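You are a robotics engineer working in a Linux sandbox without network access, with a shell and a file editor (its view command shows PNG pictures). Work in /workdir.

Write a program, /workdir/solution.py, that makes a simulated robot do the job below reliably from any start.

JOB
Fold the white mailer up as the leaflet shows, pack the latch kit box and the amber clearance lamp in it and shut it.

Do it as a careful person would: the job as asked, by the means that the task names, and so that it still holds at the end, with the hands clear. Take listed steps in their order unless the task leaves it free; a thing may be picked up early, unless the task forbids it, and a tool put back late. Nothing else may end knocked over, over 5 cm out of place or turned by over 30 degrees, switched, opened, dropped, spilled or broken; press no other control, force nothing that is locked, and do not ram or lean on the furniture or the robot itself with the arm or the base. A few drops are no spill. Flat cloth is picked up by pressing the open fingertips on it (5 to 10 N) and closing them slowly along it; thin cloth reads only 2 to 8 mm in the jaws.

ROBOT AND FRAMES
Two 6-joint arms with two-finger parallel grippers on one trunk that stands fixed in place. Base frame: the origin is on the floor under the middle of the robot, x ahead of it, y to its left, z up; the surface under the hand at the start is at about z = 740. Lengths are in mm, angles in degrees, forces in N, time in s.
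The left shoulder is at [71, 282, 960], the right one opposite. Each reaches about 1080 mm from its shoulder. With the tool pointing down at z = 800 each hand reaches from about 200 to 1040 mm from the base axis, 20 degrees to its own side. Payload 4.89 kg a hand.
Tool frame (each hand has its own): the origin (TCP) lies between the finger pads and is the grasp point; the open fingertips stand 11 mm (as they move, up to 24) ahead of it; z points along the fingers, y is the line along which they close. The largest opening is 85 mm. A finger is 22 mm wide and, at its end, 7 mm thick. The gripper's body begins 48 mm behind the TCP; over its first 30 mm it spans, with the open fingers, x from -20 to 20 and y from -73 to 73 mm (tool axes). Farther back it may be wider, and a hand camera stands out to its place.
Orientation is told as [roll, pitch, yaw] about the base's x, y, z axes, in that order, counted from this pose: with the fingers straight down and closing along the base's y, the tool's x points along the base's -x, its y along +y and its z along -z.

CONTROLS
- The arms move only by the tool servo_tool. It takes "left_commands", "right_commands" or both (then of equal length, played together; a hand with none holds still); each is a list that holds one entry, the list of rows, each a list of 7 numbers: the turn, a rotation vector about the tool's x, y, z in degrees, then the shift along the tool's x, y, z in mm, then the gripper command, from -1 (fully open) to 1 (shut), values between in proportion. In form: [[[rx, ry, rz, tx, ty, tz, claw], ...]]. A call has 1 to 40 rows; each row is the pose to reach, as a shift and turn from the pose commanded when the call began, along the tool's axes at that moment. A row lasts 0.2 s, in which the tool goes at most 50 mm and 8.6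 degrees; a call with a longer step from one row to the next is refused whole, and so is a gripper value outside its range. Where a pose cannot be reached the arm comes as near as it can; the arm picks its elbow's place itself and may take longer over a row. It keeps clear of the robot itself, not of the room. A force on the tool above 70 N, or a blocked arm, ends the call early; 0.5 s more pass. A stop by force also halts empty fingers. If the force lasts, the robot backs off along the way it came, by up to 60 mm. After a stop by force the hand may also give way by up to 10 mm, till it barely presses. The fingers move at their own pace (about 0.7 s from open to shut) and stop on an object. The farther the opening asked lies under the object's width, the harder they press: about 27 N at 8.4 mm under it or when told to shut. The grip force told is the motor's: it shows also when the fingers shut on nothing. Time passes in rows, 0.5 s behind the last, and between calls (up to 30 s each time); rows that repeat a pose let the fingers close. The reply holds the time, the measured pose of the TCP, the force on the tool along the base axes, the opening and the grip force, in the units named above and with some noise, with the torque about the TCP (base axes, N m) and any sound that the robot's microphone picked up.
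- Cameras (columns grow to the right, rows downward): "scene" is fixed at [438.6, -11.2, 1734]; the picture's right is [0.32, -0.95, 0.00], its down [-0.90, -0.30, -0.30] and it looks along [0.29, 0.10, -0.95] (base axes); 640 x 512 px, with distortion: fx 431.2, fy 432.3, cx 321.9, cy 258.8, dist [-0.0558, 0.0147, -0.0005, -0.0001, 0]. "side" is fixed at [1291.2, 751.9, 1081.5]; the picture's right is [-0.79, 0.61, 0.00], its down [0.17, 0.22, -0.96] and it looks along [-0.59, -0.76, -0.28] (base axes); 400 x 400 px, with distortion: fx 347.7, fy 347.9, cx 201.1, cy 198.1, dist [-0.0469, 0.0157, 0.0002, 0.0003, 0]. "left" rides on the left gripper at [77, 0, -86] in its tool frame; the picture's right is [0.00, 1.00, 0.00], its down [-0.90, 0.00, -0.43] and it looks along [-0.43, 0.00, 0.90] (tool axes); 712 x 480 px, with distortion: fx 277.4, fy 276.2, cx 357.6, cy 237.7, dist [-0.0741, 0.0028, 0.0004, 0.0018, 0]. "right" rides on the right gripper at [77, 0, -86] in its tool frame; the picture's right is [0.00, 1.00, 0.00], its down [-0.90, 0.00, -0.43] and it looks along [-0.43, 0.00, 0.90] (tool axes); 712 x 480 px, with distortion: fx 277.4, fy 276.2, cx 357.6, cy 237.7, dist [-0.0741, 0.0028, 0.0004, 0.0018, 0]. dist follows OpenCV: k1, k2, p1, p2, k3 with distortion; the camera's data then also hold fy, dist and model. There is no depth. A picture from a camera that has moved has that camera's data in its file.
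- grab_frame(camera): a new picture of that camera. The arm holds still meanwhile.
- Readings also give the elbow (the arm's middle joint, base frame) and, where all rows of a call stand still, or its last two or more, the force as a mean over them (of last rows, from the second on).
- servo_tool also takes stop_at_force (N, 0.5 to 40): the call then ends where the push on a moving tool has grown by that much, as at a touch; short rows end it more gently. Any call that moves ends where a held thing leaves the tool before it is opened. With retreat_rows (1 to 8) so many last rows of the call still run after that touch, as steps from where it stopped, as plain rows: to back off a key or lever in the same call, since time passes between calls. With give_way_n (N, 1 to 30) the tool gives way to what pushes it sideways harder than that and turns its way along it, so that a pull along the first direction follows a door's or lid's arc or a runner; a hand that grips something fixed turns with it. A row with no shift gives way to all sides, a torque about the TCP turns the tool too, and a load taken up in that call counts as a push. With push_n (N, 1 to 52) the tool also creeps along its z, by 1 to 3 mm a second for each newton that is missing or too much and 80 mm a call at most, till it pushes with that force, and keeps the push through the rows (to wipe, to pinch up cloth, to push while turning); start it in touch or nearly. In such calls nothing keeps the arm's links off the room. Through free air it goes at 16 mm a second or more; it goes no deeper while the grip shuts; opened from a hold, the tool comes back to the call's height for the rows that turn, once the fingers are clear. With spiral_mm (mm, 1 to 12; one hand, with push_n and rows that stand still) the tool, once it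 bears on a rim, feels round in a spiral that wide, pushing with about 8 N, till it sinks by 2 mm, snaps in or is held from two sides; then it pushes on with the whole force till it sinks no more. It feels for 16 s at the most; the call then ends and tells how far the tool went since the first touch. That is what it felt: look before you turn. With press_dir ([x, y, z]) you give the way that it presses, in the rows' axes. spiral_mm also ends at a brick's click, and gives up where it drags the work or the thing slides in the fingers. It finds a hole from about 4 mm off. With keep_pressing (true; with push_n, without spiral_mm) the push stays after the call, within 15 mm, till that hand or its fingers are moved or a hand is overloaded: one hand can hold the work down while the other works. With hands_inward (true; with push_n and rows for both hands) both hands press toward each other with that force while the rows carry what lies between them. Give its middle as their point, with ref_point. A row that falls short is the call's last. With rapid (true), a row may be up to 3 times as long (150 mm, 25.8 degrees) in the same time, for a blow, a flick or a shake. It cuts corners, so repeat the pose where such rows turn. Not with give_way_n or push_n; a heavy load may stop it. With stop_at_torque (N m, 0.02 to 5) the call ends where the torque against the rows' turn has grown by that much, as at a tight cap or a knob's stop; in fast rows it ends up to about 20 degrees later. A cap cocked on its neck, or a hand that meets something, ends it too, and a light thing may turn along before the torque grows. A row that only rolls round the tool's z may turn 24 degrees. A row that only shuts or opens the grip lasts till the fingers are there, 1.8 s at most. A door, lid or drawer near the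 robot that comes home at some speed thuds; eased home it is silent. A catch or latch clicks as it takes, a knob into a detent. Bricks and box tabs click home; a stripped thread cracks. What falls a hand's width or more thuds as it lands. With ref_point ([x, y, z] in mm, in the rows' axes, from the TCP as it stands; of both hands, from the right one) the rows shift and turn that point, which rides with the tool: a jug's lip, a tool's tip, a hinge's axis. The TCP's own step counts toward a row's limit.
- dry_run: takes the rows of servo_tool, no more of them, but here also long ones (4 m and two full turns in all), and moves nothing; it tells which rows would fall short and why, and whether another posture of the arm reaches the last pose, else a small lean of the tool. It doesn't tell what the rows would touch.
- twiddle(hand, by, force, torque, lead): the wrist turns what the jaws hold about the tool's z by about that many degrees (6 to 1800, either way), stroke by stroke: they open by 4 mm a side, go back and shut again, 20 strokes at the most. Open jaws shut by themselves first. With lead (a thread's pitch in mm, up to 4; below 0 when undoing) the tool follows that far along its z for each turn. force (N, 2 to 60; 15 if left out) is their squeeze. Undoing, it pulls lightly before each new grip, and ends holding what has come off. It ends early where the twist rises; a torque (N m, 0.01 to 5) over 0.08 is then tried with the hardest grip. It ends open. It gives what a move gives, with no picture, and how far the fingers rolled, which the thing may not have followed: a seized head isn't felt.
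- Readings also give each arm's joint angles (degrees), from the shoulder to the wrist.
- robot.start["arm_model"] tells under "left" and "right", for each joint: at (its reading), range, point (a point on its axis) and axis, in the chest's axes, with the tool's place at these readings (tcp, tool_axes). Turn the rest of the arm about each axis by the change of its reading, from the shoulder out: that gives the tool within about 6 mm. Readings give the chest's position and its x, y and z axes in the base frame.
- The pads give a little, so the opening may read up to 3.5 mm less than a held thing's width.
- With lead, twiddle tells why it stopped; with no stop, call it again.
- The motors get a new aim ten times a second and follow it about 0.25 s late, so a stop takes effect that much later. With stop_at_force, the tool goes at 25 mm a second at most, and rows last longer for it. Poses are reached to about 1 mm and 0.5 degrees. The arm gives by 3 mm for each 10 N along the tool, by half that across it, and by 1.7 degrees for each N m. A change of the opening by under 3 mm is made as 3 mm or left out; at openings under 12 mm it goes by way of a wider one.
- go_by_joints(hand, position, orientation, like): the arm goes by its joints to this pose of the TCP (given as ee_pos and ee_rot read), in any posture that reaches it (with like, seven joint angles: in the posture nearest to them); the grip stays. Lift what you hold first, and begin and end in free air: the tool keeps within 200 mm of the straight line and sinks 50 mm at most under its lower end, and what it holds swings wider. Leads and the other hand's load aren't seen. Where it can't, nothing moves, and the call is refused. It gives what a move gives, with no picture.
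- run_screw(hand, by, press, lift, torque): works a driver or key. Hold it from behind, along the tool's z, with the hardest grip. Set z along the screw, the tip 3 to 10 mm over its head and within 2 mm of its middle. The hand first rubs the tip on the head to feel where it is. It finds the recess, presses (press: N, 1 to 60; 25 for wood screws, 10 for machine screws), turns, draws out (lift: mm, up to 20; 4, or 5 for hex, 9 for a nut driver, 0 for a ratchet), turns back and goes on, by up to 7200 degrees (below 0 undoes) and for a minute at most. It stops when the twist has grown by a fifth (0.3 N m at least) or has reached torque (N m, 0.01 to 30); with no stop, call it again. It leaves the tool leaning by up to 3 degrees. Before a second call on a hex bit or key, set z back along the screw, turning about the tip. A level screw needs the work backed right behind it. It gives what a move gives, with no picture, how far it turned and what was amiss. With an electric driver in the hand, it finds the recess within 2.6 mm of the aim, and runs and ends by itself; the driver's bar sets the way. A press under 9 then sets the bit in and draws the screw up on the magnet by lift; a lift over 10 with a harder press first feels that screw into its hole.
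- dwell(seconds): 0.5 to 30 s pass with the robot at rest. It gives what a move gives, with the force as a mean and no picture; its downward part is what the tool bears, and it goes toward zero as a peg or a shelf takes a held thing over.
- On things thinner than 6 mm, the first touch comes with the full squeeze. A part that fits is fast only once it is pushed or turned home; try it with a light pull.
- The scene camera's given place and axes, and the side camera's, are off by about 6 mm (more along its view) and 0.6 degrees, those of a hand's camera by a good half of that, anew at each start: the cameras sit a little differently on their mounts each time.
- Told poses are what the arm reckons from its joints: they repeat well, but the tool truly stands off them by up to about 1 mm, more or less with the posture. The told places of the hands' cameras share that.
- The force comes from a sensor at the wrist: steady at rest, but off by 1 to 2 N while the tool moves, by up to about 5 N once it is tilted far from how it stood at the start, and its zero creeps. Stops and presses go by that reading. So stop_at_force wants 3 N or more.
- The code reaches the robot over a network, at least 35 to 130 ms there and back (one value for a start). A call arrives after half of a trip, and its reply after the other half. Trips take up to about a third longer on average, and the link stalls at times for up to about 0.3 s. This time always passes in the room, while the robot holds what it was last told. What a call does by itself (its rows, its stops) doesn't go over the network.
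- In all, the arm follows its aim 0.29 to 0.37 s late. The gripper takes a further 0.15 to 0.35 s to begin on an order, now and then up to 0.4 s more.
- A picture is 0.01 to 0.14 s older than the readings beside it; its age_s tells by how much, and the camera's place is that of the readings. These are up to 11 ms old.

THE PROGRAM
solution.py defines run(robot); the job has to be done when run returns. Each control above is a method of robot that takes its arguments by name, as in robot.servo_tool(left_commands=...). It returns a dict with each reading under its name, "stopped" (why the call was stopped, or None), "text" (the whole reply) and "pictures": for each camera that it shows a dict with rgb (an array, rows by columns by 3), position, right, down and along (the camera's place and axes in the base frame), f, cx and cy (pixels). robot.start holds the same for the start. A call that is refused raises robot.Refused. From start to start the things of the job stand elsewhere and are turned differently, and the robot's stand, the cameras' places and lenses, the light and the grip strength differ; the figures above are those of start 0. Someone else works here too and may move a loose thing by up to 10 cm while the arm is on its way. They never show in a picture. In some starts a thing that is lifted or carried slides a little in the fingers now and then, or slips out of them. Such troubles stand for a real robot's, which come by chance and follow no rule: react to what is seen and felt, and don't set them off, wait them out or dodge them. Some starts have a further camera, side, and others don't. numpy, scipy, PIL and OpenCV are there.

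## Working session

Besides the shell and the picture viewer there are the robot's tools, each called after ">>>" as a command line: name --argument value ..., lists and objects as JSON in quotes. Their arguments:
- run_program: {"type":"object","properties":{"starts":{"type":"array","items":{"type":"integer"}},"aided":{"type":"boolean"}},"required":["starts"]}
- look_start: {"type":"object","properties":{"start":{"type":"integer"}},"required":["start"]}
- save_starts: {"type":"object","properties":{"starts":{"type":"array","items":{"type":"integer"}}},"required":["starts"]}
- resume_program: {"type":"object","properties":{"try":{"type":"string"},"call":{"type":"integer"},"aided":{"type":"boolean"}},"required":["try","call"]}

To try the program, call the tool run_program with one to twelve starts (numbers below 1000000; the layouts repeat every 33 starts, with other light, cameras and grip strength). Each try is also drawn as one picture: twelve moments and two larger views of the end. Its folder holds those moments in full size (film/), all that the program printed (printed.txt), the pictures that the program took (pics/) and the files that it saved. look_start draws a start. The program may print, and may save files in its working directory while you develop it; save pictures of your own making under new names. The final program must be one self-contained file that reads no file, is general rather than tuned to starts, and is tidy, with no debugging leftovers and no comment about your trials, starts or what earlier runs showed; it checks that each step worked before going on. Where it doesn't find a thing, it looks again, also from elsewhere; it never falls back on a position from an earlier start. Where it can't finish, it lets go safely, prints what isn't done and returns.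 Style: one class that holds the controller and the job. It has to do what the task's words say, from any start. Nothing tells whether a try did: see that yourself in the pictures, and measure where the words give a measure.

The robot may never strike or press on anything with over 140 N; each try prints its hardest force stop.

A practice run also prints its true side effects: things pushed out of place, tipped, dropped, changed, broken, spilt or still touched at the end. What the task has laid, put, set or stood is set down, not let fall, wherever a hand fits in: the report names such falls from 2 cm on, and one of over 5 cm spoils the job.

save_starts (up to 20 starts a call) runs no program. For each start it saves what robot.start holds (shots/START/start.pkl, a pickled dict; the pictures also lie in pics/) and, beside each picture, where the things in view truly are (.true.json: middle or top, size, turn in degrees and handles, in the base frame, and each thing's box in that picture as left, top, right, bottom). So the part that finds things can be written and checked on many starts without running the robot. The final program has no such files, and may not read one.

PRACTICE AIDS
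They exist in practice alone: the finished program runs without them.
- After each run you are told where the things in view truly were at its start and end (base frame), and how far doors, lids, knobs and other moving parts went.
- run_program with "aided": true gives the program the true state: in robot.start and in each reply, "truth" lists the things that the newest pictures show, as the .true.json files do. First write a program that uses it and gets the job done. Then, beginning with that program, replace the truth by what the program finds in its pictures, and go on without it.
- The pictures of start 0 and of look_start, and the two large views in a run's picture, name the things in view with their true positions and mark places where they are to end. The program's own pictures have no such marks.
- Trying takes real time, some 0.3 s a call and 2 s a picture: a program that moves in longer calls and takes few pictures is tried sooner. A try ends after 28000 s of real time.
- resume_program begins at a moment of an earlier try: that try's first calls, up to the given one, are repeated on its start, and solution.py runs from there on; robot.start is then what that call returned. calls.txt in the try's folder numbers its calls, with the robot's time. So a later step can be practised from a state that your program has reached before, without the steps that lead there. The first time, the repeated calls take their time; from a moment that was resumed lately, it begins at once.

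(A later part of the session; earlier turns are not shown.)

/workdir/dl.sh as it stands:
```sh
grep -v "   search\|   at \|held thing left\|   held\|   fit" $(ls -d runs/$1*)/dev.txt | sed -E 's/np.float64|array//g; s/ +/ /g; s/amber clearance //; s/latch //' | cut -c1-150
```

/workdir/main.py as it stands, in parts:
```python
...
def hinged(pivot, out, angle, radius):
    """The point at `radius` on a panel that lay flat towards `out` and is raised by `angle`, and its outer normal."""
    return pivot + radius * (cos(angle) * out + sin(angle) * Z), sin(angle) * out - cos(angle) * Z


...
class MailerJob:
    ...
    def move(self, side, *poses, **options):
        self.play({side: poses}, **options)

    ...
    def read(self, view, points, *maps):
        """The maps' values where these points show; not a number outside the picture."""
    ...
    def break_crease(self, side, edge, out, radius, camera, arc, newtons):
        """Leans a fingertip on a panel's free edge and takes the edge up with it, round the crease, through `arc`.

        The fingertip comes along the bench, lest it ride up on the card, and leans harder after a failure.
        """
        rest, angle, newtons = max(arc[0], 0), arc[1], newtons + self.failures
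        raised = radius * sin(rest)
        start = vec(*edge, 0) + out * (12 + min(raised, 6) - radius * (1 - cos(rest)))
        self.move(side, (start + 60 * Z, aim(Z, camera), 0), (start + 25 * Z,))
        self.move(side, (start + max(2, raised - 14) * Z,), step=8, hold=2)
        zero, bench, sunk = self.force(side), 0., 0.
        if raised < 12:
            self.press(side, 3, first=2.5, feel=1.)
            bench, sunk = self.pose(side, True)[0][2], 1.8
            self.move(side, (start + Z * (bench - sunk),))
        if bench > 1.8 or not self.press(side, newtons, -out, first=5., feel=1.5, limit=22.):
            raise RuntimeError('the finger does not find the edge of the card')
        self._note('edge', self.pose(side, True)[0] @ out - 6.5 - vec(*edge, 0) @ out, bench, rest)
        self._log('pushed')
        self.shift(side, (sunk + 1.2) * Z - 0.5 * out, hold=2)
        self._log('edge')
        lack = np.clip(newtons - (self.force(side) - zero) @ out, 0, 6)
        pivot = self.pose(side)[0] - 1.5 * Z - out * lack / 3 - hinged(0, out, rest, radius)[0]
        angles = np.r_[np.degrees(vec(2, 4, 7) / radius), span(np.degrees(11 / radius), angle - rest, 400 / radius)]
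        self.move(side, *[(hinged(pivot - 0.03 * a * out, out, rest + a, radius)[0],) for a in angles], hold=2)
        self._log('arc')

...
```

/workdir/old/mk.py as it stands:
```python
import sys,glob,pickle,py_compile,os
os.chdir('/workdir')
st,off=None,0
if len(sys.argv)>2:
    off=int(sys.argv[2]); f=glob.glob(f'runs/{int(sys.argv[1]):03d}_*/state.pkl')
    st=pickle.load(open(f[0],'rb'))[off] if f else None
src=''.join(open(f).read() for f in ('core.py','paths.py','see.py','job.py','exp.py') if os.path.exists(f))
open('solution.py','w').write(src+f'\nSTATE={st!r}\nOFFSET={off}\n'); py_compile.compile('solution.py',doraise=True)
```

```bash
cd /workdir && for f in runs/*/dev.txt; do grep -A3 "^Trouble: .*left the tool" $f | grep " trouble " | sed -E 's/ +/ /g' | sed "s|^|$(basename $(dirname $f)) |" | cut -c1-110; done; echo; grep -c "left the tool" runs/*/printed.txt | grep -v ":0"; echo; grep -l "shifted in the fingers" runs/*/printed.txt
```

```text
061_start14  trouble r [ 177.1 -215. 32.1] F[-0.3 -0.6 1. ] g24.5 
069_start1161  trouble l [-290.5 129.7 39.5] F[ 0.8 -0.1 -0.1] g36.0 
071_start1127  trouble r [ 266.8 -252.5 27.9] F[0.2 0.5 0. ] g24.4 
072_start1127  trouble l [-407.6 -332.7 260.2] F[ 0.6 -0.4 -0.7] g0.0 r [ 166. -217.8 31.2] F[-0.5 -0.3 0.2] g
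075_start2091  trouble l [ 142.3 -404.4 259.9] F[-0.4 -0.2 -0.2] g0.0 r [341.4 112.8 31.3] F[ 0. -0.4 -1.7] g2
076_start2264  trouble l [ 340.2 -328.4 259.6] F[-0.5 0.1 -0.1] g0.0 r [190.5 265.6 31.4] F[-1. 0.3 1. ] g24.5
104_start6129  trouble l [-344. 168.7 31.6] F[0.6 1.1 0. ] g36.0 
104_start6129  trouble l [-225.1 -20.7 31.7] F[ 0.3 1.3 -0.1] g36.3 
104_start6232  trouble l [ -66.3 -408.1 259.9] F[-0.2 0.8 -0.1] g0.0 r [430.7 -93.7 32.2] F[-0. 0.6 0.9] g24.0
104_start6232  trouble r [ 132.1 -153.9 32.3] F[-0.4 0.1 -0.1] g24.5 
104_start6268  trouble r [109.2 0.5 90.3] F[ 1.1 -0. -0.2] g24.4 

runs/021_start0/printed.txt:1
runs/022_start0/printed.txt:1
runs/031_start0/printed.txt:1
runs/032_start0/printed.txt:1
runs/033_start0/printed.txt:1
runs/035_start0/printed.txt:1
runs/037_start0/printed.txt:1
runs/038_start0/printed.txt:1
runs/041_start1/printed.txt:8
runs/042_start1/printed.txt:2
runs/043_start2/printed.txt:1
runs/043_start6/printed.txt:6
runs/045_start2/printed.txt:1
runs/047_start29/printed.txt:6
runs/047_start35/printed.txt:8
runs/061_start14/printed.txt:1
runs/069_start1161/printed.txt:1
runs/071_start1127/printed.txt:1
runs/072_start1127/printed.txt:1
runs/073_start2091/printed.txt:1
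runs/073_start2196/printed.txt:1
runs/075_start2091/printed.txt:1
runs/076_start2264/printed.txt:1
runs/078_start3567/printed.txt:1
runs/079_start5192/printed.txt:1
runs/079_start5262/printed.txt:2
runs/104_start6129/printed.txt:2
runs/104_start6232/printed.txt:2
runs/104_start6268/printed.txt:1
runs/112_start7029/printed.txt:1
runs/112_start7065/printed.txt:1

runs/048_start30/printed.txt
runs/068_start511/printed.txt
runs/068_start60/printed.txt
runs/104_start6164/printed.txt
```

```bash
cd /workdir && python3 - <<'E'
s=open('main.py').read()
old="""        self.move(side, *[(hinged(pivot - 0.03 * a * out, out, rest + a, radius)[0],) for a in angles], hold=2)
"""
new="""        path = [(hinged(pivot - 0.03 * a * out, out, rest + a, radius)[0],) for a in angles]
        self.move(side, *path, hold=2, stop_at_force=14)
"""
assert old in s
s=s.replace(old,new)
open('main.py','w').write(s)
E
python3 mk.py final && awk 'length>120' solution.py; diff solution.py old/solution_112.py; cp solution.py old/solution_117.py; python3 -c "
print([33*(230+i)+l for i,l in enumerate([2,4,7,10,13,16,19,22,25,28,31,15])])"
```

```text
760,761c760
<         path = [(hinged(pivot - 0.03 * a * out, out, rest + a, radius)[0],) for a in angles]
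<         self.move(side, *path, hold=2, stop_at_force=14)
---
>         self.move(side, *[(hinged(pivot - 0.03 * a * out, out, rest + a, radius)[0],) for a in angles], hold=2)
[7592, 7627, 7663, 7699, 7735, 7771, 7807, 7843, 7879, 7915, 7951, 7968]
```

```bash
cd /workdir && python3 mk.py 104/6129 "raise the back" to="bend the front"
```

```text
resume 104_start6129 73 raise the back wall
```

>>> resume_program --try "104_start6129" --call 73 --aided true

```text
start 6129: the program ran to its end; ended at 280 s after 87 calls; force stops 0; side effects: ml box is still touched; picture: runs/117_start6129/film.png
truly, at the start (base frame, mm): white mailer middle [776.0, 228.0, 741.0], turned -137.0 degrees; latch kit box middle [1020.0, 395.0, 749.0], turned -154.0 degrees; white mailer inside top [779.0, 225.0, 743.0], turned -137.0 degrees; amber clearance lamp middle [533.0, -29.0, 749.0], turned -141.0 degrees; white mailer right front ear middle [635.0, 212.0, 741.0], turned to -0.0 degrees (shut 90.0, open 0.0); white mailer right inner wall middle [634.0, 96.0, 741.0], turned to 0.0 degrees (shut 90.0, open 0.0); white mailer front wall middle [718.0, 290.0, 741.0], turned to 0.0 degrees (shut 90.0, open 0.0); white mailer right wall top middle [659.0, 119.0, 741.0], turned to 0.0 degrees (shut 90.0, open 0.0); brown bullet plug middle [692.0, -266.0, 746.0], turned 45.0 degrees; brown bullet plug middle [669.0, -289.0, 746.0], turned 45.0 degrees; green bullet plug middle [653.0, -305.0, 746.0], turned 45.0 degrees; white mailer right outer wall middle [684.0, 143.0, 741.0], turned to -0.0 degrees (shut 90.0, open 0.0); white mailer right back ear middle [750.0, 89.0, 741.0], turned to 0.0 degrees (shut 90.0, open 0.0); green bullet plug middle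 [630.0, -327.0, 746.0], turned 45.0 degrees; white mailer left front ear middle [802.0, 367.0, 741.0], turned to -0.0 degrees (shut 90.0, open 0.0); white mailer right lid wing middle [814.0, 32.0, 741.0], turned to 0.0 degrees (shut 90.0, open 0.0)
truly, at the end (base frame, mm): white mailer middle [651.0, 20.0, 741.0], turned -106.0 degrees; latch kit box middle [1020.0, 395.0, 749.0], turned -154.0 degrees; white mailer inside top [655.0, 19.0, 743.0], turned -106.0 degrees; amber clearance lamp middle [402.0, -97.0, 749.0], turned -135.0 degrees; white mailer left outer wall middle [686.0, 140.0, 742.0], turned to 0.1 degrees (shut 90.0, open 0.0); white mailer left front ear middle [605.0, 152.0, 755.0], turned to 0.2 degrees (shut 90.0, open 0.0); white mailer front wall middle [572.0, 43.0, 755.0], turned to 25.6 degrees (shut 90.0, open 0.0); white mailer left back ear middle [743.0, 110.0, 772.0], turned to -23.8 degrees (shut 90.0, open 0.0); white mailer back wall middle [704.0, 5.0, 773.0], turned to 89.5 degrees (shut 90.0, open 0.0); white mailer left wall top middle [695.0, 174.0, 742.0], turned to 0.1 degrees (shut 90.0, open 0.0); white mailer left lid wing middle [739.0, 104.0, 857.0], turned to 0.1 degrees (shut 90.0, open 0.0); white mailer lid middle [710.0, 3.0, 857.0], turned to -6.7 degrees (shut 90.0, open 0.0); white mailer left inner wall middle [705.0, 207.0, 742.0], turned to -0.0 degrees (shut 90.0, open 0.0); white mailer right lid wing middle [681.0, -98.0, 857.0], turned to 1.4 degrees (shut 90.0, open 0.0); white mailer right front ear middle [542.0, -67.0, 755.0], turned to 0.1 degrees (shut 90.0, open 0.0); white mailer right inner wall middle [598.0, -166.0, 742.0], turned to 0.0 degrees (shut 90.0, open 0.0)
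truly, parts that move: white mailer right front ear turns from 90 (shut) to 0 (open) degrees: -0 at the start, -0 to 0.1 on the way, 0.1 at the end; white mailer right inner wall turns from 90 (shut) to 0 (open) degrees: 0 at the start, 0 to 0 on the way, 0 at the end; white mailer front wall turns from 90 (shut) to 0 (open) degrees: 0 at the start, 0 to 57.3 on the way, 25.6 at the end; white mailer right wall top turns from 90 (shut) to 0 (open) degrees: 0 at the start, 0 to 0 on the way, -0 at the end; white mailer right outer wall turns from 90 (shut) to 0 (open) degrees: -0 at the start, -0 to 2.6 on the way, 0.3 at the end; white mailer right back ear turns from 90 (shut) to 0 (open) degrees: 0 at the start, -49.5 to 0.3 on the way, -23.8 at the end; white mailer left front ear turns from 90 (shut) to 0 (open) degrees: -0 at the start, -0 to 0.2 on the way, 0.2 at the end; white mailer right lid wing turns from 90 (shut) to 0 (open) degrees: 0 at the start, 0 to 1.5 on the way, 1.4 at the end
The mailer is folded, packed and shut.
```

```bash
cd /workdir && sh dl.sh 117; python3 mk.py 104/6129 "bend the left" to="bend the left"
```

```text
== raise the back wall #73 t=115
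 edge -2.3 -0.1 0.0
 pushed l [ -34.8 -121.7 -0.3] F[ 0.7 -7.5 6.5] g0.0 r [39.3 87.6 8.9] F[ 1.6 -4.6 25.5] g0.0 
 edge l [ -35.7 -121.1 0.2] F[-0.6 -5.1 -0.3] g0.0 r [39.4 88. 8.7] F[ 1.9 -2.9 25.6] g0.0 
 arc l [-35.6 -41.6 142.8] F[-0.9 -4.4 4.2] g0.0 r [39.5 89.3 9.1] F[ 0.9 1.3 25.1] g0.0 
 scan back wall: 20.0 lead 222 true 19.4 
 over l [ 0.3 -45.4 6.6] F[-1.4 -0.4 23.4] g0.0 r [50.1 14.7 31.8] F[ 3.1 10.6 26.9] g0.0 
 scan back wall: 90.0 lead 272 true 90.2 
== bend the front wall #126 t=224
 edge -2.9 -0.0 0.0
 pushed l [-45.7 -15.9 9.9] F[ 0.7 -4.9 29.9] g0.0 r [ -23.2 -121.1 -0. ] F[ 1.7 -11.3 9.7] g0.0 
 edge l [-45.9 -15.6 10. ] F[ 0.8 -4.6 29.8] g0.0 r [ -23.1 -121. 0.1] F[ 0.6 -10.5 4.7] g0.0 
 arc l [-46.2 -14.2 10. ] F[ 0.1 -0.3 28.5] g0.0 r [-22.5 -90.1 52.8] F[ 2.9 -8.5 6. ] g0.0 
 scan front wall: 25.0 lead 143 true 25.6 
The mailer is folded, packed and shut.
== END #160 t=280
resume 104_start6129 304 bend the left wall
```

```bash
cd /workdir && python3 mk.py final && cmp solution.py old/solution_117.py && cp main.py old/main_118.py
```

```text
(no output)
```

>>> run_program --starts '[7592,7627,7663,7699,7735,7771,7807,7843,7879,7915,7951,7968]' --aided false

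```text
start 7592: the program ran to its end; ended at 1147 s after 597 calls; force stops 0; side effects: none; picture: runs/118_start7592/film.png
truly, at the start (base frame, mm): white mailer middle [745.0, 240.0, 741.0], turned -131.0 degrees; latch kit box middle [983.0, 348.0, 749.0], turned -110.0 degrees; white mailer inside top [748.0, 237.0, 743.0], turned -131.0 degrees; amber clearance lamp middle [561.0, -103.0, 749.0], turned -145.0 degrees; white mailer left front ear middle [756.0, 381.0, 741.0], turned to -0.0 degrees (shut 90.0, open 0.0); white mailer front wall middle [681.0, 296.0, 741.0], turned to 0.0 degrees (shut 90.0, open 0.0); brown bullet plug middle [656.0, -301.0, 746.0], turned 45.0 degrees; brown bullet plug middle [634.0, -324.0, 746.0], turned 45.0 degrees; green bullet plug middle [617.0, -340.0, 746.0], turned 45.0 degrees; white mailer right front ear middle [607.0, 209.0, 741.0], turned to -0.0 degrees (shut 90.0, open 0.0); green bullet plug middle [595.0, -363.0, 746.0], turned 45.0 degrees; white mailer left outer wall middle [827.0, 334.0, 741.0], turned to -0.0 degrees (shut 90.0, open 0.0); white mailer left wall top middle [850.0, 361.0, 741.0], turned to 0.0 degrees (shut 90.0, open 0.0); white mailer right inner wall middle [618.0, 93.0, 741.0], turned to 0.0 degrees (shut 90.0, open 0.0); white mailer left inner wall middle [872.0, 387.0, 741.0], turned to 0.0 degrees (shut 90.0, open 0.0); white mailer right wall top middle [640.0, 119.0, 741.0], turned to 0.0 degrees (shut 90.0, open 0.0)
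truly, at the end (base frame, mm): white mailer middle [639.0, 24.0, 741.0], turned -106.0 degrees; latch kit box middle [654.0, 62.0, 752.0], turned 168.0 degrees; white mailer inside top [643.0, 22.0, 743.0], turned -106.0 degrees; amber clearance lamp middle [635.0, -1.0, 752.0], turned 164.0 degrees; green bullet plug middle [595.0, -363.0, 746.0], turned 45.0 degrees; green bullet plug middle [617.0, -340.0, 746.0], turned 45.0 degrees; brown bullet plug middle [634.0, -324.0, 746.0], turned 45.0 degrees; brown bullet plug middle [656.0, -301.0, 746.0], turned 45.0 degrees; green test lead middle [696.0, -441.0, 742.0]; brown test lead middle [734.0, -402.0, 742.0]; white mailer right wall top middle [615.0, -63.0, 804.0], turned to 92.9 degrees (shut 90.0, open 0.0)
truly, parts that move: white mailer left front ear turns from 90 (shut) to 0 (open) degrees: -0 at the start, -33.2 to 147.1 on the way, 89.5 at the end; white mailer front wall turns from 90 (shut) to 0 (open) degrees: 0 at the start, 0 to 149.9 on the way, 89.4 at the end; white mailer right front ear turns from 90 (shut) to 0 (open) degrees: -0 at the start, -33.2 to 146.8 on the way, 89.5 at the end; white mailer left outer wall turns from 90 (shut) to 0 (open) degrees: -0 at the start, -0.1 to 90.4 on the way, 89.6 at the end; white mailer left wall top turns from 90 (shut) to 0 (open) degrees: 0 at the start, -0.7 to 98.8 on the way, 93 at the end; white mailer right inner wall turns from 90 (shut) to 0 (open) degrees: 0 at the start, 0 to 108.2 on the way, 86.4 at the end; white mailer left inner wall turns from 90 (shut) to 0 (open) degrees: 0 at the start, 0 to 107.5 on the way, 86.4 at the end; white mailer right wall top turns from 90 (shut) to 0 (open) degrees: 0 at the start, -0.1 to 99.3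 on the way, 92.9 at the end
The mailer is folded, packed and shut.

start 7627: the program ran to its end; ended at 1186 s after 640 calls; force stops 0; side effects: none; picture: runs/118_start7627/film.png
truly, at the start (base frame, mm): white mailer middle [736.0, 211.0, 741.0], turned -135.0 degrees; latch kit box middle [953.0, 398.0, 749.0], turned -111.0 degrees; white mailer inside top [739.0, 208.0, 743.0], turned -135.0 degrees; amber clearance lamp middle [521.0, -38.0, 749.0], turned -151.0 degrees; white mailer right inner wall middle [599.0, 73.0, 741.0], turned to 0.0 degrees (shut 90.0, open 0.0); white mailer right wall top middle [623.0, 97.0, 741.0], turned to 0.0 degrees (shut 90.0, open 0.0); brown bullet plug middle [656.0, -301.0, 746.0], turned 45.0 degrees; brown bullet plug middle [634.0, -324.0, 746.0], turned 45.0 degrees; white mailer right back ear middle [715.0, 71.0, 741.0], turned to 0.0 degrees (shut 90.0, open 0.0); white mailer right outer wall middle [648.0, 122.0, 741.0], turned to -0.0 degrees (shut 90.0, open 0.0); green bullet plug middle [617.0, -340.0, 746.0], turned 45.0 degrees; white mailer front wall middle [676.0, 271.0, 741.0], turned to 0.0 degrees (shut 90.0, open 0.0); white mailer right lid wing middle [782.0, 16.0, 741.0], turned to 0.0 degrees (shut 90.0, open 0.0); green bullet plug middle [595.0, -363.0, 746.0], turned 45.0 degrees; white mailer left front ear middle [757.0, 351.0, 741.0], turned to -0.0 degrees (shut 90.0, open 0.0); white mailer right front ear middle [596.0, 190.0, 741.0], turned to -0.0 degrees (shut 90.0, open 0.0)
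truly, at the end (base frame, mm): white mailer middle [614.0, 22.0, 741.0], turned -108.0 degrees; latch kit box middle [630.0, 59.0, 752.0], turned 163.0 degrees; white mailer inside top [618.0, 21.0, 743.0], turned -108.0 degrees; amber clearance lamp middle [612.0, -4.0, 752.0], turned 163.0 degrees; green bullet plug middle [595.0, -363.0, 746.0], turned 45.0 degrees; green bullet plug middle [617.0, -340.0, 746.0], turned 45.0 degrees; brown bullet plug middle [634.0, -324.0, 746.0], turned 45.0 degrees; brown bullet plug middle [656.0, -301.0, 746.0], turned 45.0 degrees; green test lead middle [696.0, -441.0, 742.0]; white mailer right wall top middle [586.0, -64.0, 804.0], turned to 93.3 degrees (shut 90.0, open 0.0); brown test lead middle [734.0, -402.0, 742.0]; white mailer right front ear middle [557.0, -54.0, 772.0], turned to 89.5 degrees (shut 90.0, open 0.0); white mailer right outer wall middle [585.0, -67.0, 773.0], turned to 89.6 degrees (shut 90.0, open 0.0); white mailer right inner wall middle [587.0, -60.0, 773.0], turned to 86.0 degrees (shut 90.0, open 0.0); white mailer right lid wing middle [590.0, -55.0, 779.0], turned to 95.1 degrees (shut 90.0, open 0.0)
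truly, parts that move: white mailer right inner wall turns from 90 (shut) to 0 (open) degrees: 0 at the start, 0 to 99.2 on the way, 86 at the end; white mailer right wall top turns from 90 (shut) to 0 (open) degrees: 0 at the start, 0 to 99 on the way, 93.3 at the end; white mailer right back ear turns from 90 (shut) to 0 (open) degrees: 0 at the start, -43.5 to 147.2 on the way, 89.5 at the end; white mailer right outer wall turns from 90 (shut) to 0 (open) degrees: -0 at the start, -0.1 to 90.4 on the way, 89.6 at the end; white mailer front wall turns from 90 (shut) to 0 (open) degrees: 0 at the start, -0.1 to 149.6 on the way, 89.4 at the end; white mailer right lid wing turns from 90 (shut) to 0 (open) degrees: 0 at the start, 0 to 161.4 on the way, 95.1 at the end; white mailer left front ear turns from 90 (shut) to 0 (open) degrees: -0 at the start, -32.4 to 145.9 on the way, 89.5 at the end; white mailer right front ear turns from 90 (shut) to 0 (open) degrees: -0 at the start, -32.4 to 143.9 on the way, 89.5 at the end
The mailer is folded, packed and shut.

start 7663: the program ran to its end; ended at 1071 s after 602 calls; force stops 0; side effects: none; picture: runs/118_start7663/film.png
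truly, at the start (base frame, mm): white mailer middle [740.0, 164.0, 741.0], turned -124.0 degrees; latch kit box middle [979.0, 327.0, 749.0], turned -140.0 degrees; white mailer inside top [744.0, 162.0, 743.0], turned -124.0 degrees; amber clearance lamp middle [540.0, -88.0, 749.0], turned -98.0 degrees; white mailer left front ear middle [733.0, 305.0, 741.0], turned to -0.0 degrees (shut 90.0, open 0.0); white mailer right inner wall middle [633.0, 2.0, 741.0], turned to 0.0 degrees (shut 90.0, open 0.0); white mailer right wall top middle [652.0, 31.0, 741.0], turned to 0.0 degrees (shut 90.0, open 0.0); brown bullet plug middle [656.0, -372.0, 746.0], turned 45.0 degrees; white mailer right outer wall middle [671.0, 60.0, 741.0], turned to -0.0 degrees (shut 90.0, open 0.0); brown bullet plug middle [634.0, -395.0, 746.0], turned 45.0 degrees; white mailer right back ear middle [747.0, 23.0, 741.0], turned to 0.0 degrees (shut 90.0, open 0.0); white mailer left inner wall middle [848.0, 326.0, 741.0], turned to 0.0 degrees (shut 90.0, open 0.0); white mailer left wall top middle [829.0, 297.0, 741.0], turned to 0.0 degrees (shut 90.0, open 0.0); white mailer front wall middle [669.0, 211.0, 741.0], turned to 0.0 degrees (shut 90.0, open 0.0); white mailer left outer wall middle [810.0, 268.0, 741.0], turned to -0.0 degrees (shut 90.0, open 0.0); green bullet plug middle [617.0, -411.0, 746.0], turned 45.0 degrees
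truly, at the end (base frame, mm): white mailer middle [669.0, 2.0, 741.0], turned -105.0 degrees; latch kit box middle [683.0, 40.0, 752.0], turned 167.0 degrees; white mailer inside top [673.0, 1.0, 743.0], turned -105.0 degrees; amber clearance lamp middle [666.0, -22.0, 752.0], turned 166.0 degrees; green bullet plug middle [595.0, -434.0, 746.0], turned 45.0 degrees; green bullet plug middle [617.0, -411.0, 746.0], turned 45.0 degrees; brown bullet plug middle [634.0, -395.0, 746.0], turned 45.0 degrees; brown bullet plug middle [656.0, -372.0, 746.0], turned 45.0 degrees; green test lead middle [696.0, -512.0, 742.0]; white mailer right wall top middle [646.0, -85.0, 804.0], turned to 93.0 degrees (shut 90.0, open 0.0); brown test lead middle [734.0, -473.0, 742.0]; white mailer right front ear middle [617.0, -77.0, 772.0], turned to 89.5 degrees (shut 90.0, open 0.0)
truly, parts that move: white mailer left front ear turns from 90 (shut) to 0 (open) degrees: -0 at the start, -31.3 to 147.8 on the way, 89.5 at the end; white mailer right inner wall turns from 90 (shut) to 0 (open) degrees: 0 at the start, 0 to 104.5 on the way, 86.3 at the end; white mailer right wall top turns from 90 (shut) to 0 (open) degrees: 0 at the start, 0 to 98.3 on the way, 93 at the end; white mailer right outer wall turns from 90 (shut) to 0 (open) degrees: -0 at the start, -0.1 to 90.4 on the way, 89.6 at the end; white mailer right back ear turns from 90 (shut) to 0 (open) degrees: 0 at the start, -49.5 to 148.7 on the way, 89.5 at the end; white mailer left inner wall turns from 90 (shut) to 0 (open) degrees: 0 at the start, 0 to 105.4 on the way, 86.2 at the end; white mailer left wall top turns from 90 (shut) to 0 (open) degrees: 0 at the start, -0.6 to 98.3 on the way, 93.2 at the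 end; white mailer front wall turns from 90 (shut) to 0 (open) degrees: 0 at the start, 0 to 149.4 on the way, 89.4 at the end
The mailer is folded, packed and shut.

start 7699: the program ran to its end; ended at 1178 s after 621 calls; force stops 0; side effects: none; picture: runs/118_start7699/film.png
truly, at the start (base frame, mm): white mailer middle [760.0, 108.0, 741.0], turned -175.0 degrees; latch kit box middle [1018.0, 298.0, 749.0], turned -148.0 degrees; white mailer inside top [760.0, 104.0, 743.0], turned -175.0 degrees; amber clearance lamp middle [487.0, -140.0, 749.0], turned -141.0 degrees; brown bullet plug middle [656.0, -372.0, 746.0], turned 45.0 degrees; white mailer tuck flap middle [783.0, -140.0, 741.0], turned to -0.0 degrees (shut 90.0, open 0.0); brown bullet plug middle [634.0, -395.0, 746.0], turned 45.0 degrees; white mailer right lid wing middle [671.0, -70.0, 741.0], turned to 0.0 degrees (shut 90.0, open 0.0); green bullet plug middle [617.0, -411.0, 746.0], turned 45.0 degrees; white mailer right front ear middle [639.0, 182.0, 741.0], turned to -0.0 degrees (shut 90.0, open 0.0); green bullet plug middle [595.0, -434.0, 746.0], turned 45.0 degrees; white mailer lid middle [776.0, -60.0, 741.0], turned to -0.0 degrees (shut 90.0, open 0.0); brown test lead middle [734.0, -473.0, 742.0]; white mailer right back ear middle [655.0, 14.0, 741.0], turned to 0.0 degrees (shut 90.0, open 0.0); white mailer right inner wall middle [567.0, 90.0, 741.0], turned to 0.0 degrees (shut 90.0, open 0.0); white mailer right wall top middle [601.0, 94.0, 741.0], turned to 0.0 degrees (shut 90.0, open 0.0)
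truly, at the end (base frame, mm): white mailer middle [643.0, -15.0, 741.0], turned -106.0 degrees; latch kit box middle [657.0, 23.0, 752.0], turned 163.0 degrees; white mailer inside top [646.0, -16.0, 743.0], turned -106.0 degrees; amber clearance lamp middle [640.0, -38.0, 752.0], turned 164.0 degrees; green bullet plug middle [595.0, -434.0, 746.0], turned 45.0 degrees; green bullet plug middle [617.0, -411.0, 746.0], turned 45.0 degrees; brown bullet plug middle [634.0, -395.0, 746.0], turned 45.0 degrees; brown bullet plug middle [656.0, -372.0, 746.0], turned 45.0 degrees; white mailer right wall top middle [617.0, -102.0, 804.0], turned to 92.6 degrees (shut 90.0, open 0.0); white mailer right front ear middle [588.0, -93.0, 772.0], turned to 89.5 degrees (shut 90.0, open 0.0); green test lead middle [696.0, -512.0, 742.0]; white mailer right outer wall middle [616.0, -105.0, 773.0], turned to 89.6 degrees (shut 90.0, open 0.0); white mailer right inner wall middle [618.0, -98.0, 773.0], turned to 86.8 degrees (shut 90.0, open 0.0); white mailer right lid wing middle [621.0, -92.0, 779.0], turned to 94.6 degrees (shut 90.0, open 0.0); white mailer right back ear middle [646.0, -110.0, 771.0], turned to 89.5 degrees (shut 90.0, open 0.0); brown test lead middle [734.0, -473.0, 742.0]
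truly, parts that move: white mailer tuck flap turns from 90 (shut) to 0 (open) degrees: -0 at the start, -0 to 119.4 on the way, 88.1 at the end; white mailer right lid wing turns from 90 (shut) to 0 (open) degrees: 0 at the start, 0 to 159.8 on the way, 94.6 at the end; white mailer right front ear turns from 90 (shut) to 0 (open) degrees: -0 at the start, -29.1 to 147.4 on the way, 89.5 at the end; white mailer lid turns from 90 (shut) to 0 (open) degrees: -0 at the start, -26.2 to 91.5 on the way, 91.4 at the end; white mailer right back ear turns from 90 (shut) to 0 (open) degrees: 0 at the start, -52.9 to 148.7 on the way, 89.5 at the end; white mailer right inner wall turns from 90 (shut) to 0 (open) degrees: 0 at the start, 0 to 109.9 on the way, 86.8 at the end; white mailer right wall top turns from 90 (shut) to 0 (open) degrees: 0 at the start, 0 to 98.7 on the way, 92.6 at the end; white mailer left front ear turns from 90 (shut) to 0 (open) degrees: -0 at the start, -29.1 to 147.4 on the way, 89.5 at the end
The mailer is folded, packed and shut.

start 7735: the program ran to its end; ended at 1081 s after 603 calls; force stops 0; side effects: none; picture: runs/118_start7735/film.png
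truly, at the start (base frame, mm): white mailer middle [732.0, 116.0, 741.0], turned -142.0 degrees; latch kit box middle [948.0, 314.0, 749.0], turned -164.0 degrees; white mailer inside top [734.0, 113.0, 743.0], turned -142.0 degrees; amber clearance lamp middle [497.0, -133.0, 749.0], turned -115.0 degrees; white mailer right inner wall middle [578.0, -3.0, 741.0], turned to 0.0 degrees (shut 90.0, open 0.0); white mailer right wall top middle [606.0, 18.0, 741.0], turned to 0.0 degrees (shut 90.0, open 0.0); white mailer right back ear middle [694.0, -20.0, 741.0], turned to 0.0 degrees (shut 90.0, open 0.0); white mailer right outer wall middle [633.0, 39.0, 741.0], turned to -0.0 degrees (shut 90.0, open 0.0); white mailer right lid wing middle [753.0, -82.0, 741.0], turned to 0.0 degrees (shut 90.0, open 0.0); white mailer right front ear middle [590.0, 113.0, 741.0], turned to -0.0 degrees (shut 90.0, open 0.0); brown bullet plug middle [656.0, -372.0, 746.0], turned 45.0 degrees; white mailer back wall middle [784.0, 48.0, 741.0], turned to -0.0 degrees (shut 90.0, open 0.0); brown bullet plug middle [634.0, -395.0, 746.0], turned 45.0 degrees; white mailer lid middle [836.0, -18.0, 741.0], turned to -0.0 degrees (shut 90.0, open 0.0); white mailer front wall middle [680.0, 183.0, 741.0], turned to 0.0 degrees (shut 90.0, open 0.0); white mailer left front ear middle [770.0, 252.0, 741.0], turned to -0.0 degrees (shut 90.0, open 0.0)
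truly, at the end (base frame, mm): white mailer middle [671.0, -1.0, 741.0], turned -104.0 degrees; latch kit box middle [683.0, 37.0, 752.0], turned 168.0 degrees; white mailer inside top [675.0, -2.0, 743.0], turned -104.0 degrees; amber clearance lamp middle [668.0, -24.0, 752.0], turned 166.0 degrees; green bullet plug middle [595.0, -434.0, 746.0], turned 45.0 degrees; green bullet plug middle [617.0, -411.0, 746.0], turned 45.0 degrees; brown bullet plug middle [634.0, -395.0, 746.0], turned 45.0 degrees; brown bullet plug middle [656.0, -372.0, 746.0], turned 45.0 degrees; green test lead middle [696.0, -512.0, 742.0]; white mailer right wall top middle [649.0, -88.0, 804.0], turned to 93.2 degrees (shut 90.0, open 0.0); brown test lead middle [734.0, -473.0, 742.0]; white mailer right front ear middle [620.0, -81.0, 772.0], turned to 89.5 degrees (shut 90.0, open 0.0)
truly, parts that move: white mailer right inner wall turns from 90 (shut) to 0 (open) degrees: 0 at the start, 0 to 100.1 on the way, 86.2 at the end; white mailer right wall top turns from 90 (shut) to 0 (open) degrees: 0 at the start, 0 to 99.2 on the way, 93.2 at the end; white mailer right back ear turns from 90 (shut) to 0 (open) degrees: 0 at the start, -46.7 to 149.3 on the way, 89.5 at the end; white mailer right outer wall turns from 90 (shut) to 0 (open) degrees: -0 at the start, -0 to 90.4 on the way, 89.6 at the end; white mailer right lid wing turns from 90 (shut) to 0 (open) degrees: 0 at the start, -0.1 to 160.4 on the way, 95 at the end; white mailer right front ear turns from 90 (shut) to 0 (open) degrees: -0 at the start, -34.4 to 145.8 on the way, 89.5 at the end; white mailer back wall turns from 90 (shut) to 0 (open) degrees: -0 at the start, -0.1 to 153.2 on the way, 91 at the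 end; white mailer lid turns from 90 (shut) to 0 (open) degrees: -0 at the start, -23.9 to 91.5 on the way, 91.4 at the end
The mailer is folded, packed and shut.

start 7771: the program ran to its end; ended at 1248 s after 663 calls; force stops 0; side effects: none; picture: runs/118_start7771/film.png
truly, at the start (base frame, mm): white mailer middle [748.0, 136.0, 741.0], turned -156.0 degrees; latch kit box middle [1002.0, 395.0, 749.0], turned -148.0 degrees; white mailer inside top [749.0, 132.0, 743.0], turned -156.0 degrees; amber clearance lamp middle [539.0, -81.0, 749.0], turned -133.0 degrees; white mailer right lid wing middle [720.0, -62.0, 741.0], turned to 0.0 degrees (shut 90.0, open 0.0); white mailer right back ear middle [677.0, 13.0, 741.0], turned to 0.0 degrees (shut 90.0, open 0.0); white mailer right inner wall middle [570.0, 58.0, 741.0], turned to 0.0 degrees (shut 90.0, open 0.0); brown bullet plug middle [656.0, -301.0, 746.0], turned 45.0 degrees; white mailer right wall top middle [601.0, 72.0, 741.0], turned to 0.0 degrees (shut 90.0, open 0.0); white mailer right outer wall middle [633.0, 86.0, 741.0], turned to -0.0 degrees (shut 90.0, open 0.0); brown bullet plug middle [634.0, -324.0, 746.0], turned 45.0 degrees; white mailer lid middle [816.0, -19.0, 741.0], turned to -0.0 degrees (shut 90.0, open 0.0); green bullet plug middle [617.0, -340.0, 746.0], turned 45.0 degrees; white mailer tuck flap middle [848.0, -93.0, 741.0], turned to -0.0 degrees (shut 90.0, open 0.0); white mailer back wall middle [782.0, 58.0, 741.0], turned to -0.0 degrees (shut 90.0, open 0.0); green bullet plug middle [595.0, -363.0, 746.0], turned 45.0 degrees
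truly, at the end (base frame, mm): white mailer middle [632.0, 35.0, 741.0], turned -108.0 degrees; latch kit box middle [648.0, 71.0, 752.0], turned 162.0 degrees; white mailer inside top [636.0, 34.0, 743.0], turned -108.0 degrees; amber clearance lamp middle [628.0, 11.0, 752.0], turned 161.0 degrees; green bullet plug middle [595.0, -363.0, 746.0], turned 45.0 degrees; green bullet plug middle [617.0, -340.0, 746.0], turned 45.0 degrees; brown bullet plug middle [634.0, -324.0, 746.0], turned 45.0 degrees; brown bullet plug middle [656.0, -301.0, 746.0], turned 45.0 degrees; green test lead middle [696.0, -441.0, 742.0]; brown test lead middle [734.0, -402.0, 742.0]; white mailer right wall top middle [603.0, -50.0, 804.0], turned to 92.9 degrees (shut 90.0, open 0.0)
truly, parts that move: white mailer right lid wing turns from 90 (shut) to 0 (open) degrees: 0 at the start, -0.2 to 159.8 on the way, 94.8 at the end; white mailer right back ear turns from 90 (shut) to 0 (open) degrees: 0 at the start, -48.5 to 147.4 on the way, 89.5 at the end; white mailer right inner wall turns from 90 (shut) to 0 (open) degrees: 0 at the start, 0 to 104.9 on the way, 86.4 at the end; white mailer right wall top turns from 90 (shut) to 0 (open) degrees: 0 at the start, 0 to 98.7 on the way, 92.9 at the end; white mailer right outer wall turns from 90 (shut) to 0 (open) degrees: -0 at the start, -0.1 to 90.4 on the way, 89.6 at the end; white mailer lid turns from 90 (shut) to 0 (open) degrees: -0 at the start, -24.5 to 91.5 on the way, 91.4 at the end; white mailer tuck flap turns from 90 (shut) to 0 (open) degrees: -0 at the start, -0.6 to 119.8 on the way, 88.1 at the end; white mailer back wall turns from 90 (shut) to 0 (open) degrees: -0 at the start, -0 to 153.6 on the way,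 91 at the end
Trouble: stopped in row 7 (right hand): the held thing left the tool; the commanded pose is now the measured one
Trouble: stopped in row 4 (right hand): the held thing left the tool; the commanded pose is now the measured one
Trouble: stopped in row 8 (left hand): the held thing left the tool; the commanded pose is now the measured one
The mailer is folded, packed and shut.

start 7807: the program ran to its end; ended at 1134 s after 619 calls; force stops 0; side effects: none; picture: runs/118_start7807/film.png
truly, at the start (base frame, mm): white mailer middle [763.0, 84.0, 741.0], turned -136.0 degrees; latch kit box middle [1010.0, 289.0, 749.0], turned -127.0 degrees; white mailer inside top [766.0, 81.0, 743.0], turned -136.0 degrees; amber clearance lamp middle [548.0, -159.0, 749.0], turned -149.0 degrees; brown bullet plug middle [656.0, -372.0, 746.0], turned 45.0 degrees; brown bullet plug middle [634.0, -395.0, 746.0], turned 45.0 degrees; green bullet plug middle [617.0, -411.0, 746.0], turned 45.0 degrees; white mailer right inner wall middle [623.0, -51.0, 741.0], turned to 0.0 degrees (shut 90.0, open 0.0); green bullet plug middle [595.0, -433.0, 746.0], turned 45.0 degrees; white mailer left front ear middle [787.0, 223.0, 741.0], turned to -0.0 degrees (shut 90.0, open 0.0); white mailer right wall top middle [648.0, -27.0, 741.0], turned to 0.0 degrees (shut 90.0, open 0.0); white mailer front wall middle [704.0, 145.0, 741.0], turned to 0.0 degrees (shut 90.0, open 0.0); white mailer right back ear middle [740.0, -56.0, 741.0], turned to 0.0 degrees (shut 90.0, open 0.0); white mailer right outer wall middle [673.0, -3.0, 741.0], turned to -0.0 degrees (shut 90.0, open 0.0); white mailer right lid wing middle [805.0, -111.0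, 741.0], turned to 0.0 degrees (shut 90.0, open 0.0); white mailer left outer wall middle [853.0, 170.0, 741.0], turned to -0.0 degrees (shut 90.0, open 0.0)
truly, at the end (base frame, mm): white mailer middle [661.0, 6.0, 741.0], turned -107.0 degrees; latch kit box middle [677.0, 44.0, 752.0], turned 163.0 degrees; white mailer inside top [665.0, 5.0, 743.0], turned -107.0 degrees; amber clearance lamp middle [660.0, -19.0, 752.0], turned 163.0 degrees; green bullet plug middle [595.0, -433.0, 746.0], turned 45.0 degrees; green bullet plug middle [617.0, -411.0, 746.0], turned 45.0 degrees; brown bullet plug middle [634.0, -395.0, 746.0], turned 45.0 degrees; brown bullet plug middle [656.0, -372.0, 746.0], turned 45.0 degrees; green test lead middle [696.0, -512.0, 742.0]; white mailer right wall top middle [635.0, -80.0, 804.0], turned to 92.8 degrees (shut 90.0, open 0.0); brown test lead middle [735.0, -473.0, 742.0]; white mailer right front ear middle [606.0, -71.0, 772.0], turned to 89.5 degrees (shut 90.0, open 0.0)
truly, parts that move: white mailer right inner wall turns from 90 (shut) to 0 (open) degrees: 0 at the start, 0 to 104.3 on the way, 86.5 at the end; white mailer left front ear turns from 90 (shut) to 0 (open) degrees: -0 at the start, -33.3 to 147 on the way, 89.5 at the end; white mailer right wall top turns from 90 (shut) to 0 (open) degrees: 0 at the start, 0 to 99 on the way, 92.8 at the end; white mailer front wall turns from 90 (shut) to 0 (open) degrees: 0 at the start, 0 to 149.9 on the way, 89.4 at the end; white mailer right back ear turns from 90 (shut) to 0 (open) degrees: 0 at the start, -50.8 to 147.5 on the way, 89.5 at the end; white mailer right outer wall turns from 90 (shut) to 0 (open) degrees: -0 at the start, -0 to 90.4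 on the way, 89.6 at the end; white mailer right lid wing turns from 90 (shut) to 0 (open) degrees: 0 at the start, 0 to 159.4 on the way, 94.3 at the end; white mailer left outer wall turns from 90 (shut) to 0 (open) degrees: -0 at the start, -0.1 to 90.4 on the way, 89.6 at the end
The mailer is folded, packed and shut.

start 7843: the program ran to its end; ended at 1154 s after 620 calls; force stops 0; side effects: none; picture: runs/118_start7843/film.png
truly, at the start (base frame, mm): white mailer middle [793.0, 167.0, 741.0], turned -145.0 degrees; latch kit box middle [1063.0, 346.0, 749.0], turned -121.0 degrees; white mailer inside top [795.0, 163.0, 743.0], turned -145.0 degrees; amber clearance lamp middle [589.0, -37.0, 749.0], turned -138.0 degrees; brown bullet plug middle [727.0, -301.0, 746.0], turned 45.0 degrees; brown bullet plug middle [704.0, -324.0, 746.0], turned 45.0 degrees; green bullet plug middle [688.0, -340.0, 746.0], turned 45.0 degrees; white mailer right inner wall middle [633.0, 56.0, 741.0], turned to 0.0 degrees (shut 90.0, open 0.0); green bullet plug middle [665.0, -363.0, 746.0], turned 45.0 degrees; white mailer right lid wing middle [803.0, -33.0, 741.0], turned to 0.0 degrees (shut 90.0, open 0.0); white mailer right back ear middle [747.0, 33.0, 741.0], turned to 0.0 degrees (shut 90.0, open 0.0); white mailer right wall top middle [661.0, 75.0, 741.0], turned to 0.0 degrees (shut 90.0, open 0.0); white mailer right outer wall middle [690.0, 95.0, 741.0], turned to -0.0 degrees (shut 90.0, open 0.0); white mailer right front ear middle [651.0, 171.0, 741.0], turned to -0.0 degrees (shut 90.0, open 0.0); white mailer front wall middle [744.0, 237.0, 741.0], turned to 0.0 degrees (shut 90.0, open 0.0); brown test lead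 middle [805.0, -402.0, 742.0]
truly, at the end (base frame, mm): white mailer middle [648.0, -7.0, 741.0], turned -106.0 degrees; latch kit box middle [663.0, 33.0, 752.0], turned 169.0 degrees; white mailer inside top [652.0, -8.0, 743.0], turned -106.0 degrees; amber clearance lamp middle [645.0, -32.0, 752.0], turned 164.0 degrees; green bullet plug middle [665.0, -363.0, 746.0], turned 45.0 degrees; green bullet plug middle [688.0, -340.0, 746.0], turned 45.0 degrees; brown bullet plug middle [704.0, -324.0, 746.0], turned 45.0 degrees; white mailer right wall top middle [623.0, -94.0, 804.0], turned to 93.6 degrees (shut 90.0, open 0.0); white mailer right front ear middle [594.0, -85.0, 772.0], turned to 89.5 degrees (shut 90.0, open 0.0); brown bullet plug middle [727.0, -301.0, 746.0], turned 45.0 degrees; white mailer right outer wall middle [622.0, -97.0, 773.0], turned to 89.6 degrees (shut 90.0, open 0.0); white mailer right inner wall middle [624.0, -90.0, 773.0], turned to 85.7 degrees (shut 90.0, open 0.0); white mailer right lid wing middle [627.0, -85.0, 779.0], turned to 93.4 degrees (shut 90.0, open 0.0)
truly, parts that move: white mailer right inner wall turns from 90 (shut) to 0 (open) degrees: 0 at the start, 0 to 99.4 on the way, 85.7 at the end; white mailer right lid wing turns from 90 (shut) to 0 (open) degrees: 0 at the start, 0 to 158.3 on the way, 93.4 at the end; white mailer right back ear turns from 90 (shut) to 0 (open) degrees: 0 at the start, -53.5 to 146.9 on the way, 89.5 at the end; white mailer right wall top turns from 90 (shut) to 0 (open) degrees: 0 at the start, -0.1 to 98.6 on the way, 93.6 at the end; white mailer right outer wall turns from 90 (shut) to 0 (open) degrees: -0 at the start, -0 to 90.4 on the way, 89.6 at the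 end; white mailer right front ear turns from 90 (shut) to 0 (open) degrees: -0 at the start, -29.3 to 145.5 on the way, 89.5 at the end; white mailer front wall turns from 90 (shut) to 0 (open) degrees: 0 at the start, 0 to 148.9 on the way, 89.4 at the end; white mailer left front ear turns from 90 (shut) to 0 (open) degrees: -0 at the start, -29.3 to 146.6 on the way, 89.5 at the end
The mailer is folded, packed and shut.

start 7879: the program ran to its end; ended at 1135 s after 610 calls; force stops 0; side effects: none; picture: runs/118_start7879/film.png
truly, at the start (base frame, mm): white mailer middle [760.0, 211.0, 741.0], turned -138.0 degrees; latch kit box middle [999.0, 272.0, 749.0], turned -107.0 degrees; white mailer inside top [763.0, 208.0, 743.0], turned -138.0 degrees; amber clearance lamp middle [516.0, -120.0, 749.0], turned -147.0 degrees; white mailer right inner wall middle [615.0, 83.0, 741.0], turned to 0.0 degrees (shut 90.0, open 0.0); white mailer front wall middle [703.0, 275.0, 741.0], turned to -0.0 degrees (shut 90.0, open 0.0); white mailer right back ear middle [731.0, 73.0, 741.0], turned to 0.0 degrees (shut 90.0, open 0.0); white mailer right wall top middle [640.0, 105.0, 741.0], turned to 0.0 degrees (shut 90.0, open 0.0); white mailer right lid wing middle [794.0, 15.0, 741.0], turned to 0.0 degrees (shut 90.0, open 0.0); white mailer left front ear middle [789.0, 350.0, 741.0], turned to -0.0 degrees (shut 90.0, open 0.0); white mailer right outer wall middle [666.0, 128.0, 741.0], turned to -0.0 degrees (shut 90.0, open 0.0); white mailer right front ear middle [619.0, 199.0, 741.0], turned to -0.0 degrees (shut 90.0, open 0.0); white mailer left outer wall middle [854.0, 294.0, 741.0], turned to -0.0 degrees (shut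 90.0, open 0.0); brown bullet plug middle [656.0, -372.0, 746.0], turned 45.0 degrees; white mailer left wall top middle [880.0, 317.0, 741.0], turned to 0.0 degrees (shut 90.0, open 0.0); brown bullet plug middle [634.0, -395.0, 746.0], turned 45.0 degrees
truly, at the end (base frame, mm): white mailer middle [661.0, 4.0, 741.0], turned -107.0 degrees; latch kit box middle [676.0, 42.0, 752.0], turned -11.0 degrees; white mailer inside top [664.0, 3.0, 743.0], turned -107.0 degrees; amber clearance lamp middle [657.0, -18.0, 752.0], turned 163.0 degrees; green bullet plug middle [595.0, -434.0, 746.0], turned 45.0 degrees; green bullet plug middle [617.0, -411.0, 746.0], turned 45.0 degrees; brown bullet plug middle [634.0, -395.0, 746.0], turned 45.0 degrees; brown bullet plug middle [656.0, -372.0, 746.0], turned 45.0 degrees; green test lead middle [696.0, -512.0, 742.0]; white mailer right wall top middle [634.0, -82.0, 804.0], turned to 92.7 degrees (shut 90.0, open 0.0); white mailer right front ear middle [605.0, -73.0, 772.0], turned to 89.5 degrees (shut 90.0, open 0.0); brown test lead middle [734.0, -473.0, 742.0]
truly, parts that move: white mailer right inner wall turns from 90 (shut) to 0 (open) degrees: 0 at the start, 0 to 110 on the way, 86.7 at the end; white mailer front wall turns from 90 (shut) to 0 (open) degrees: -0 at the start, -0 to 149.5 on the way, 89.4 at the end; white mailer right back ear turns from 90 (shut) to 0 (open) degrees: 0 at the start, -46 to 148.4 on the way, 89.5 at the end; white mailer right wall top turns from 90 (shut) to 0 (open) degrees: 0 at the start, -0.1 to 99.2 on the way, 92.7 at the end; white mailer right lid wing turns from 90 (shut) to 0 (open) degrees: 0 at the start, 0 to 159.4 on the way, 94.6 at the end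; white mailer left front ear turns from 90 (shut) to 0 (open) degrees: -0 at the start, -31.8 to 146.6 on the way, 89.5 at the end; white mailer right outer wall turns from 90 (shut) to 0 (open) degrees: -0 at the start, -0 to 90.4 on the way, 89.6 at the end; white mailer right front ear turns from 90 (shut) to 0 (open) degrees: -0 at the start, -31.8 to 145.9 on the way, 89.5 at the end
The mailer is folded, packed and shut.

start 7915: the program ran to its end; ended at 1168 s after 635 calls; force stops 0; side effects: none; picture: runs/118_start7915/film.png
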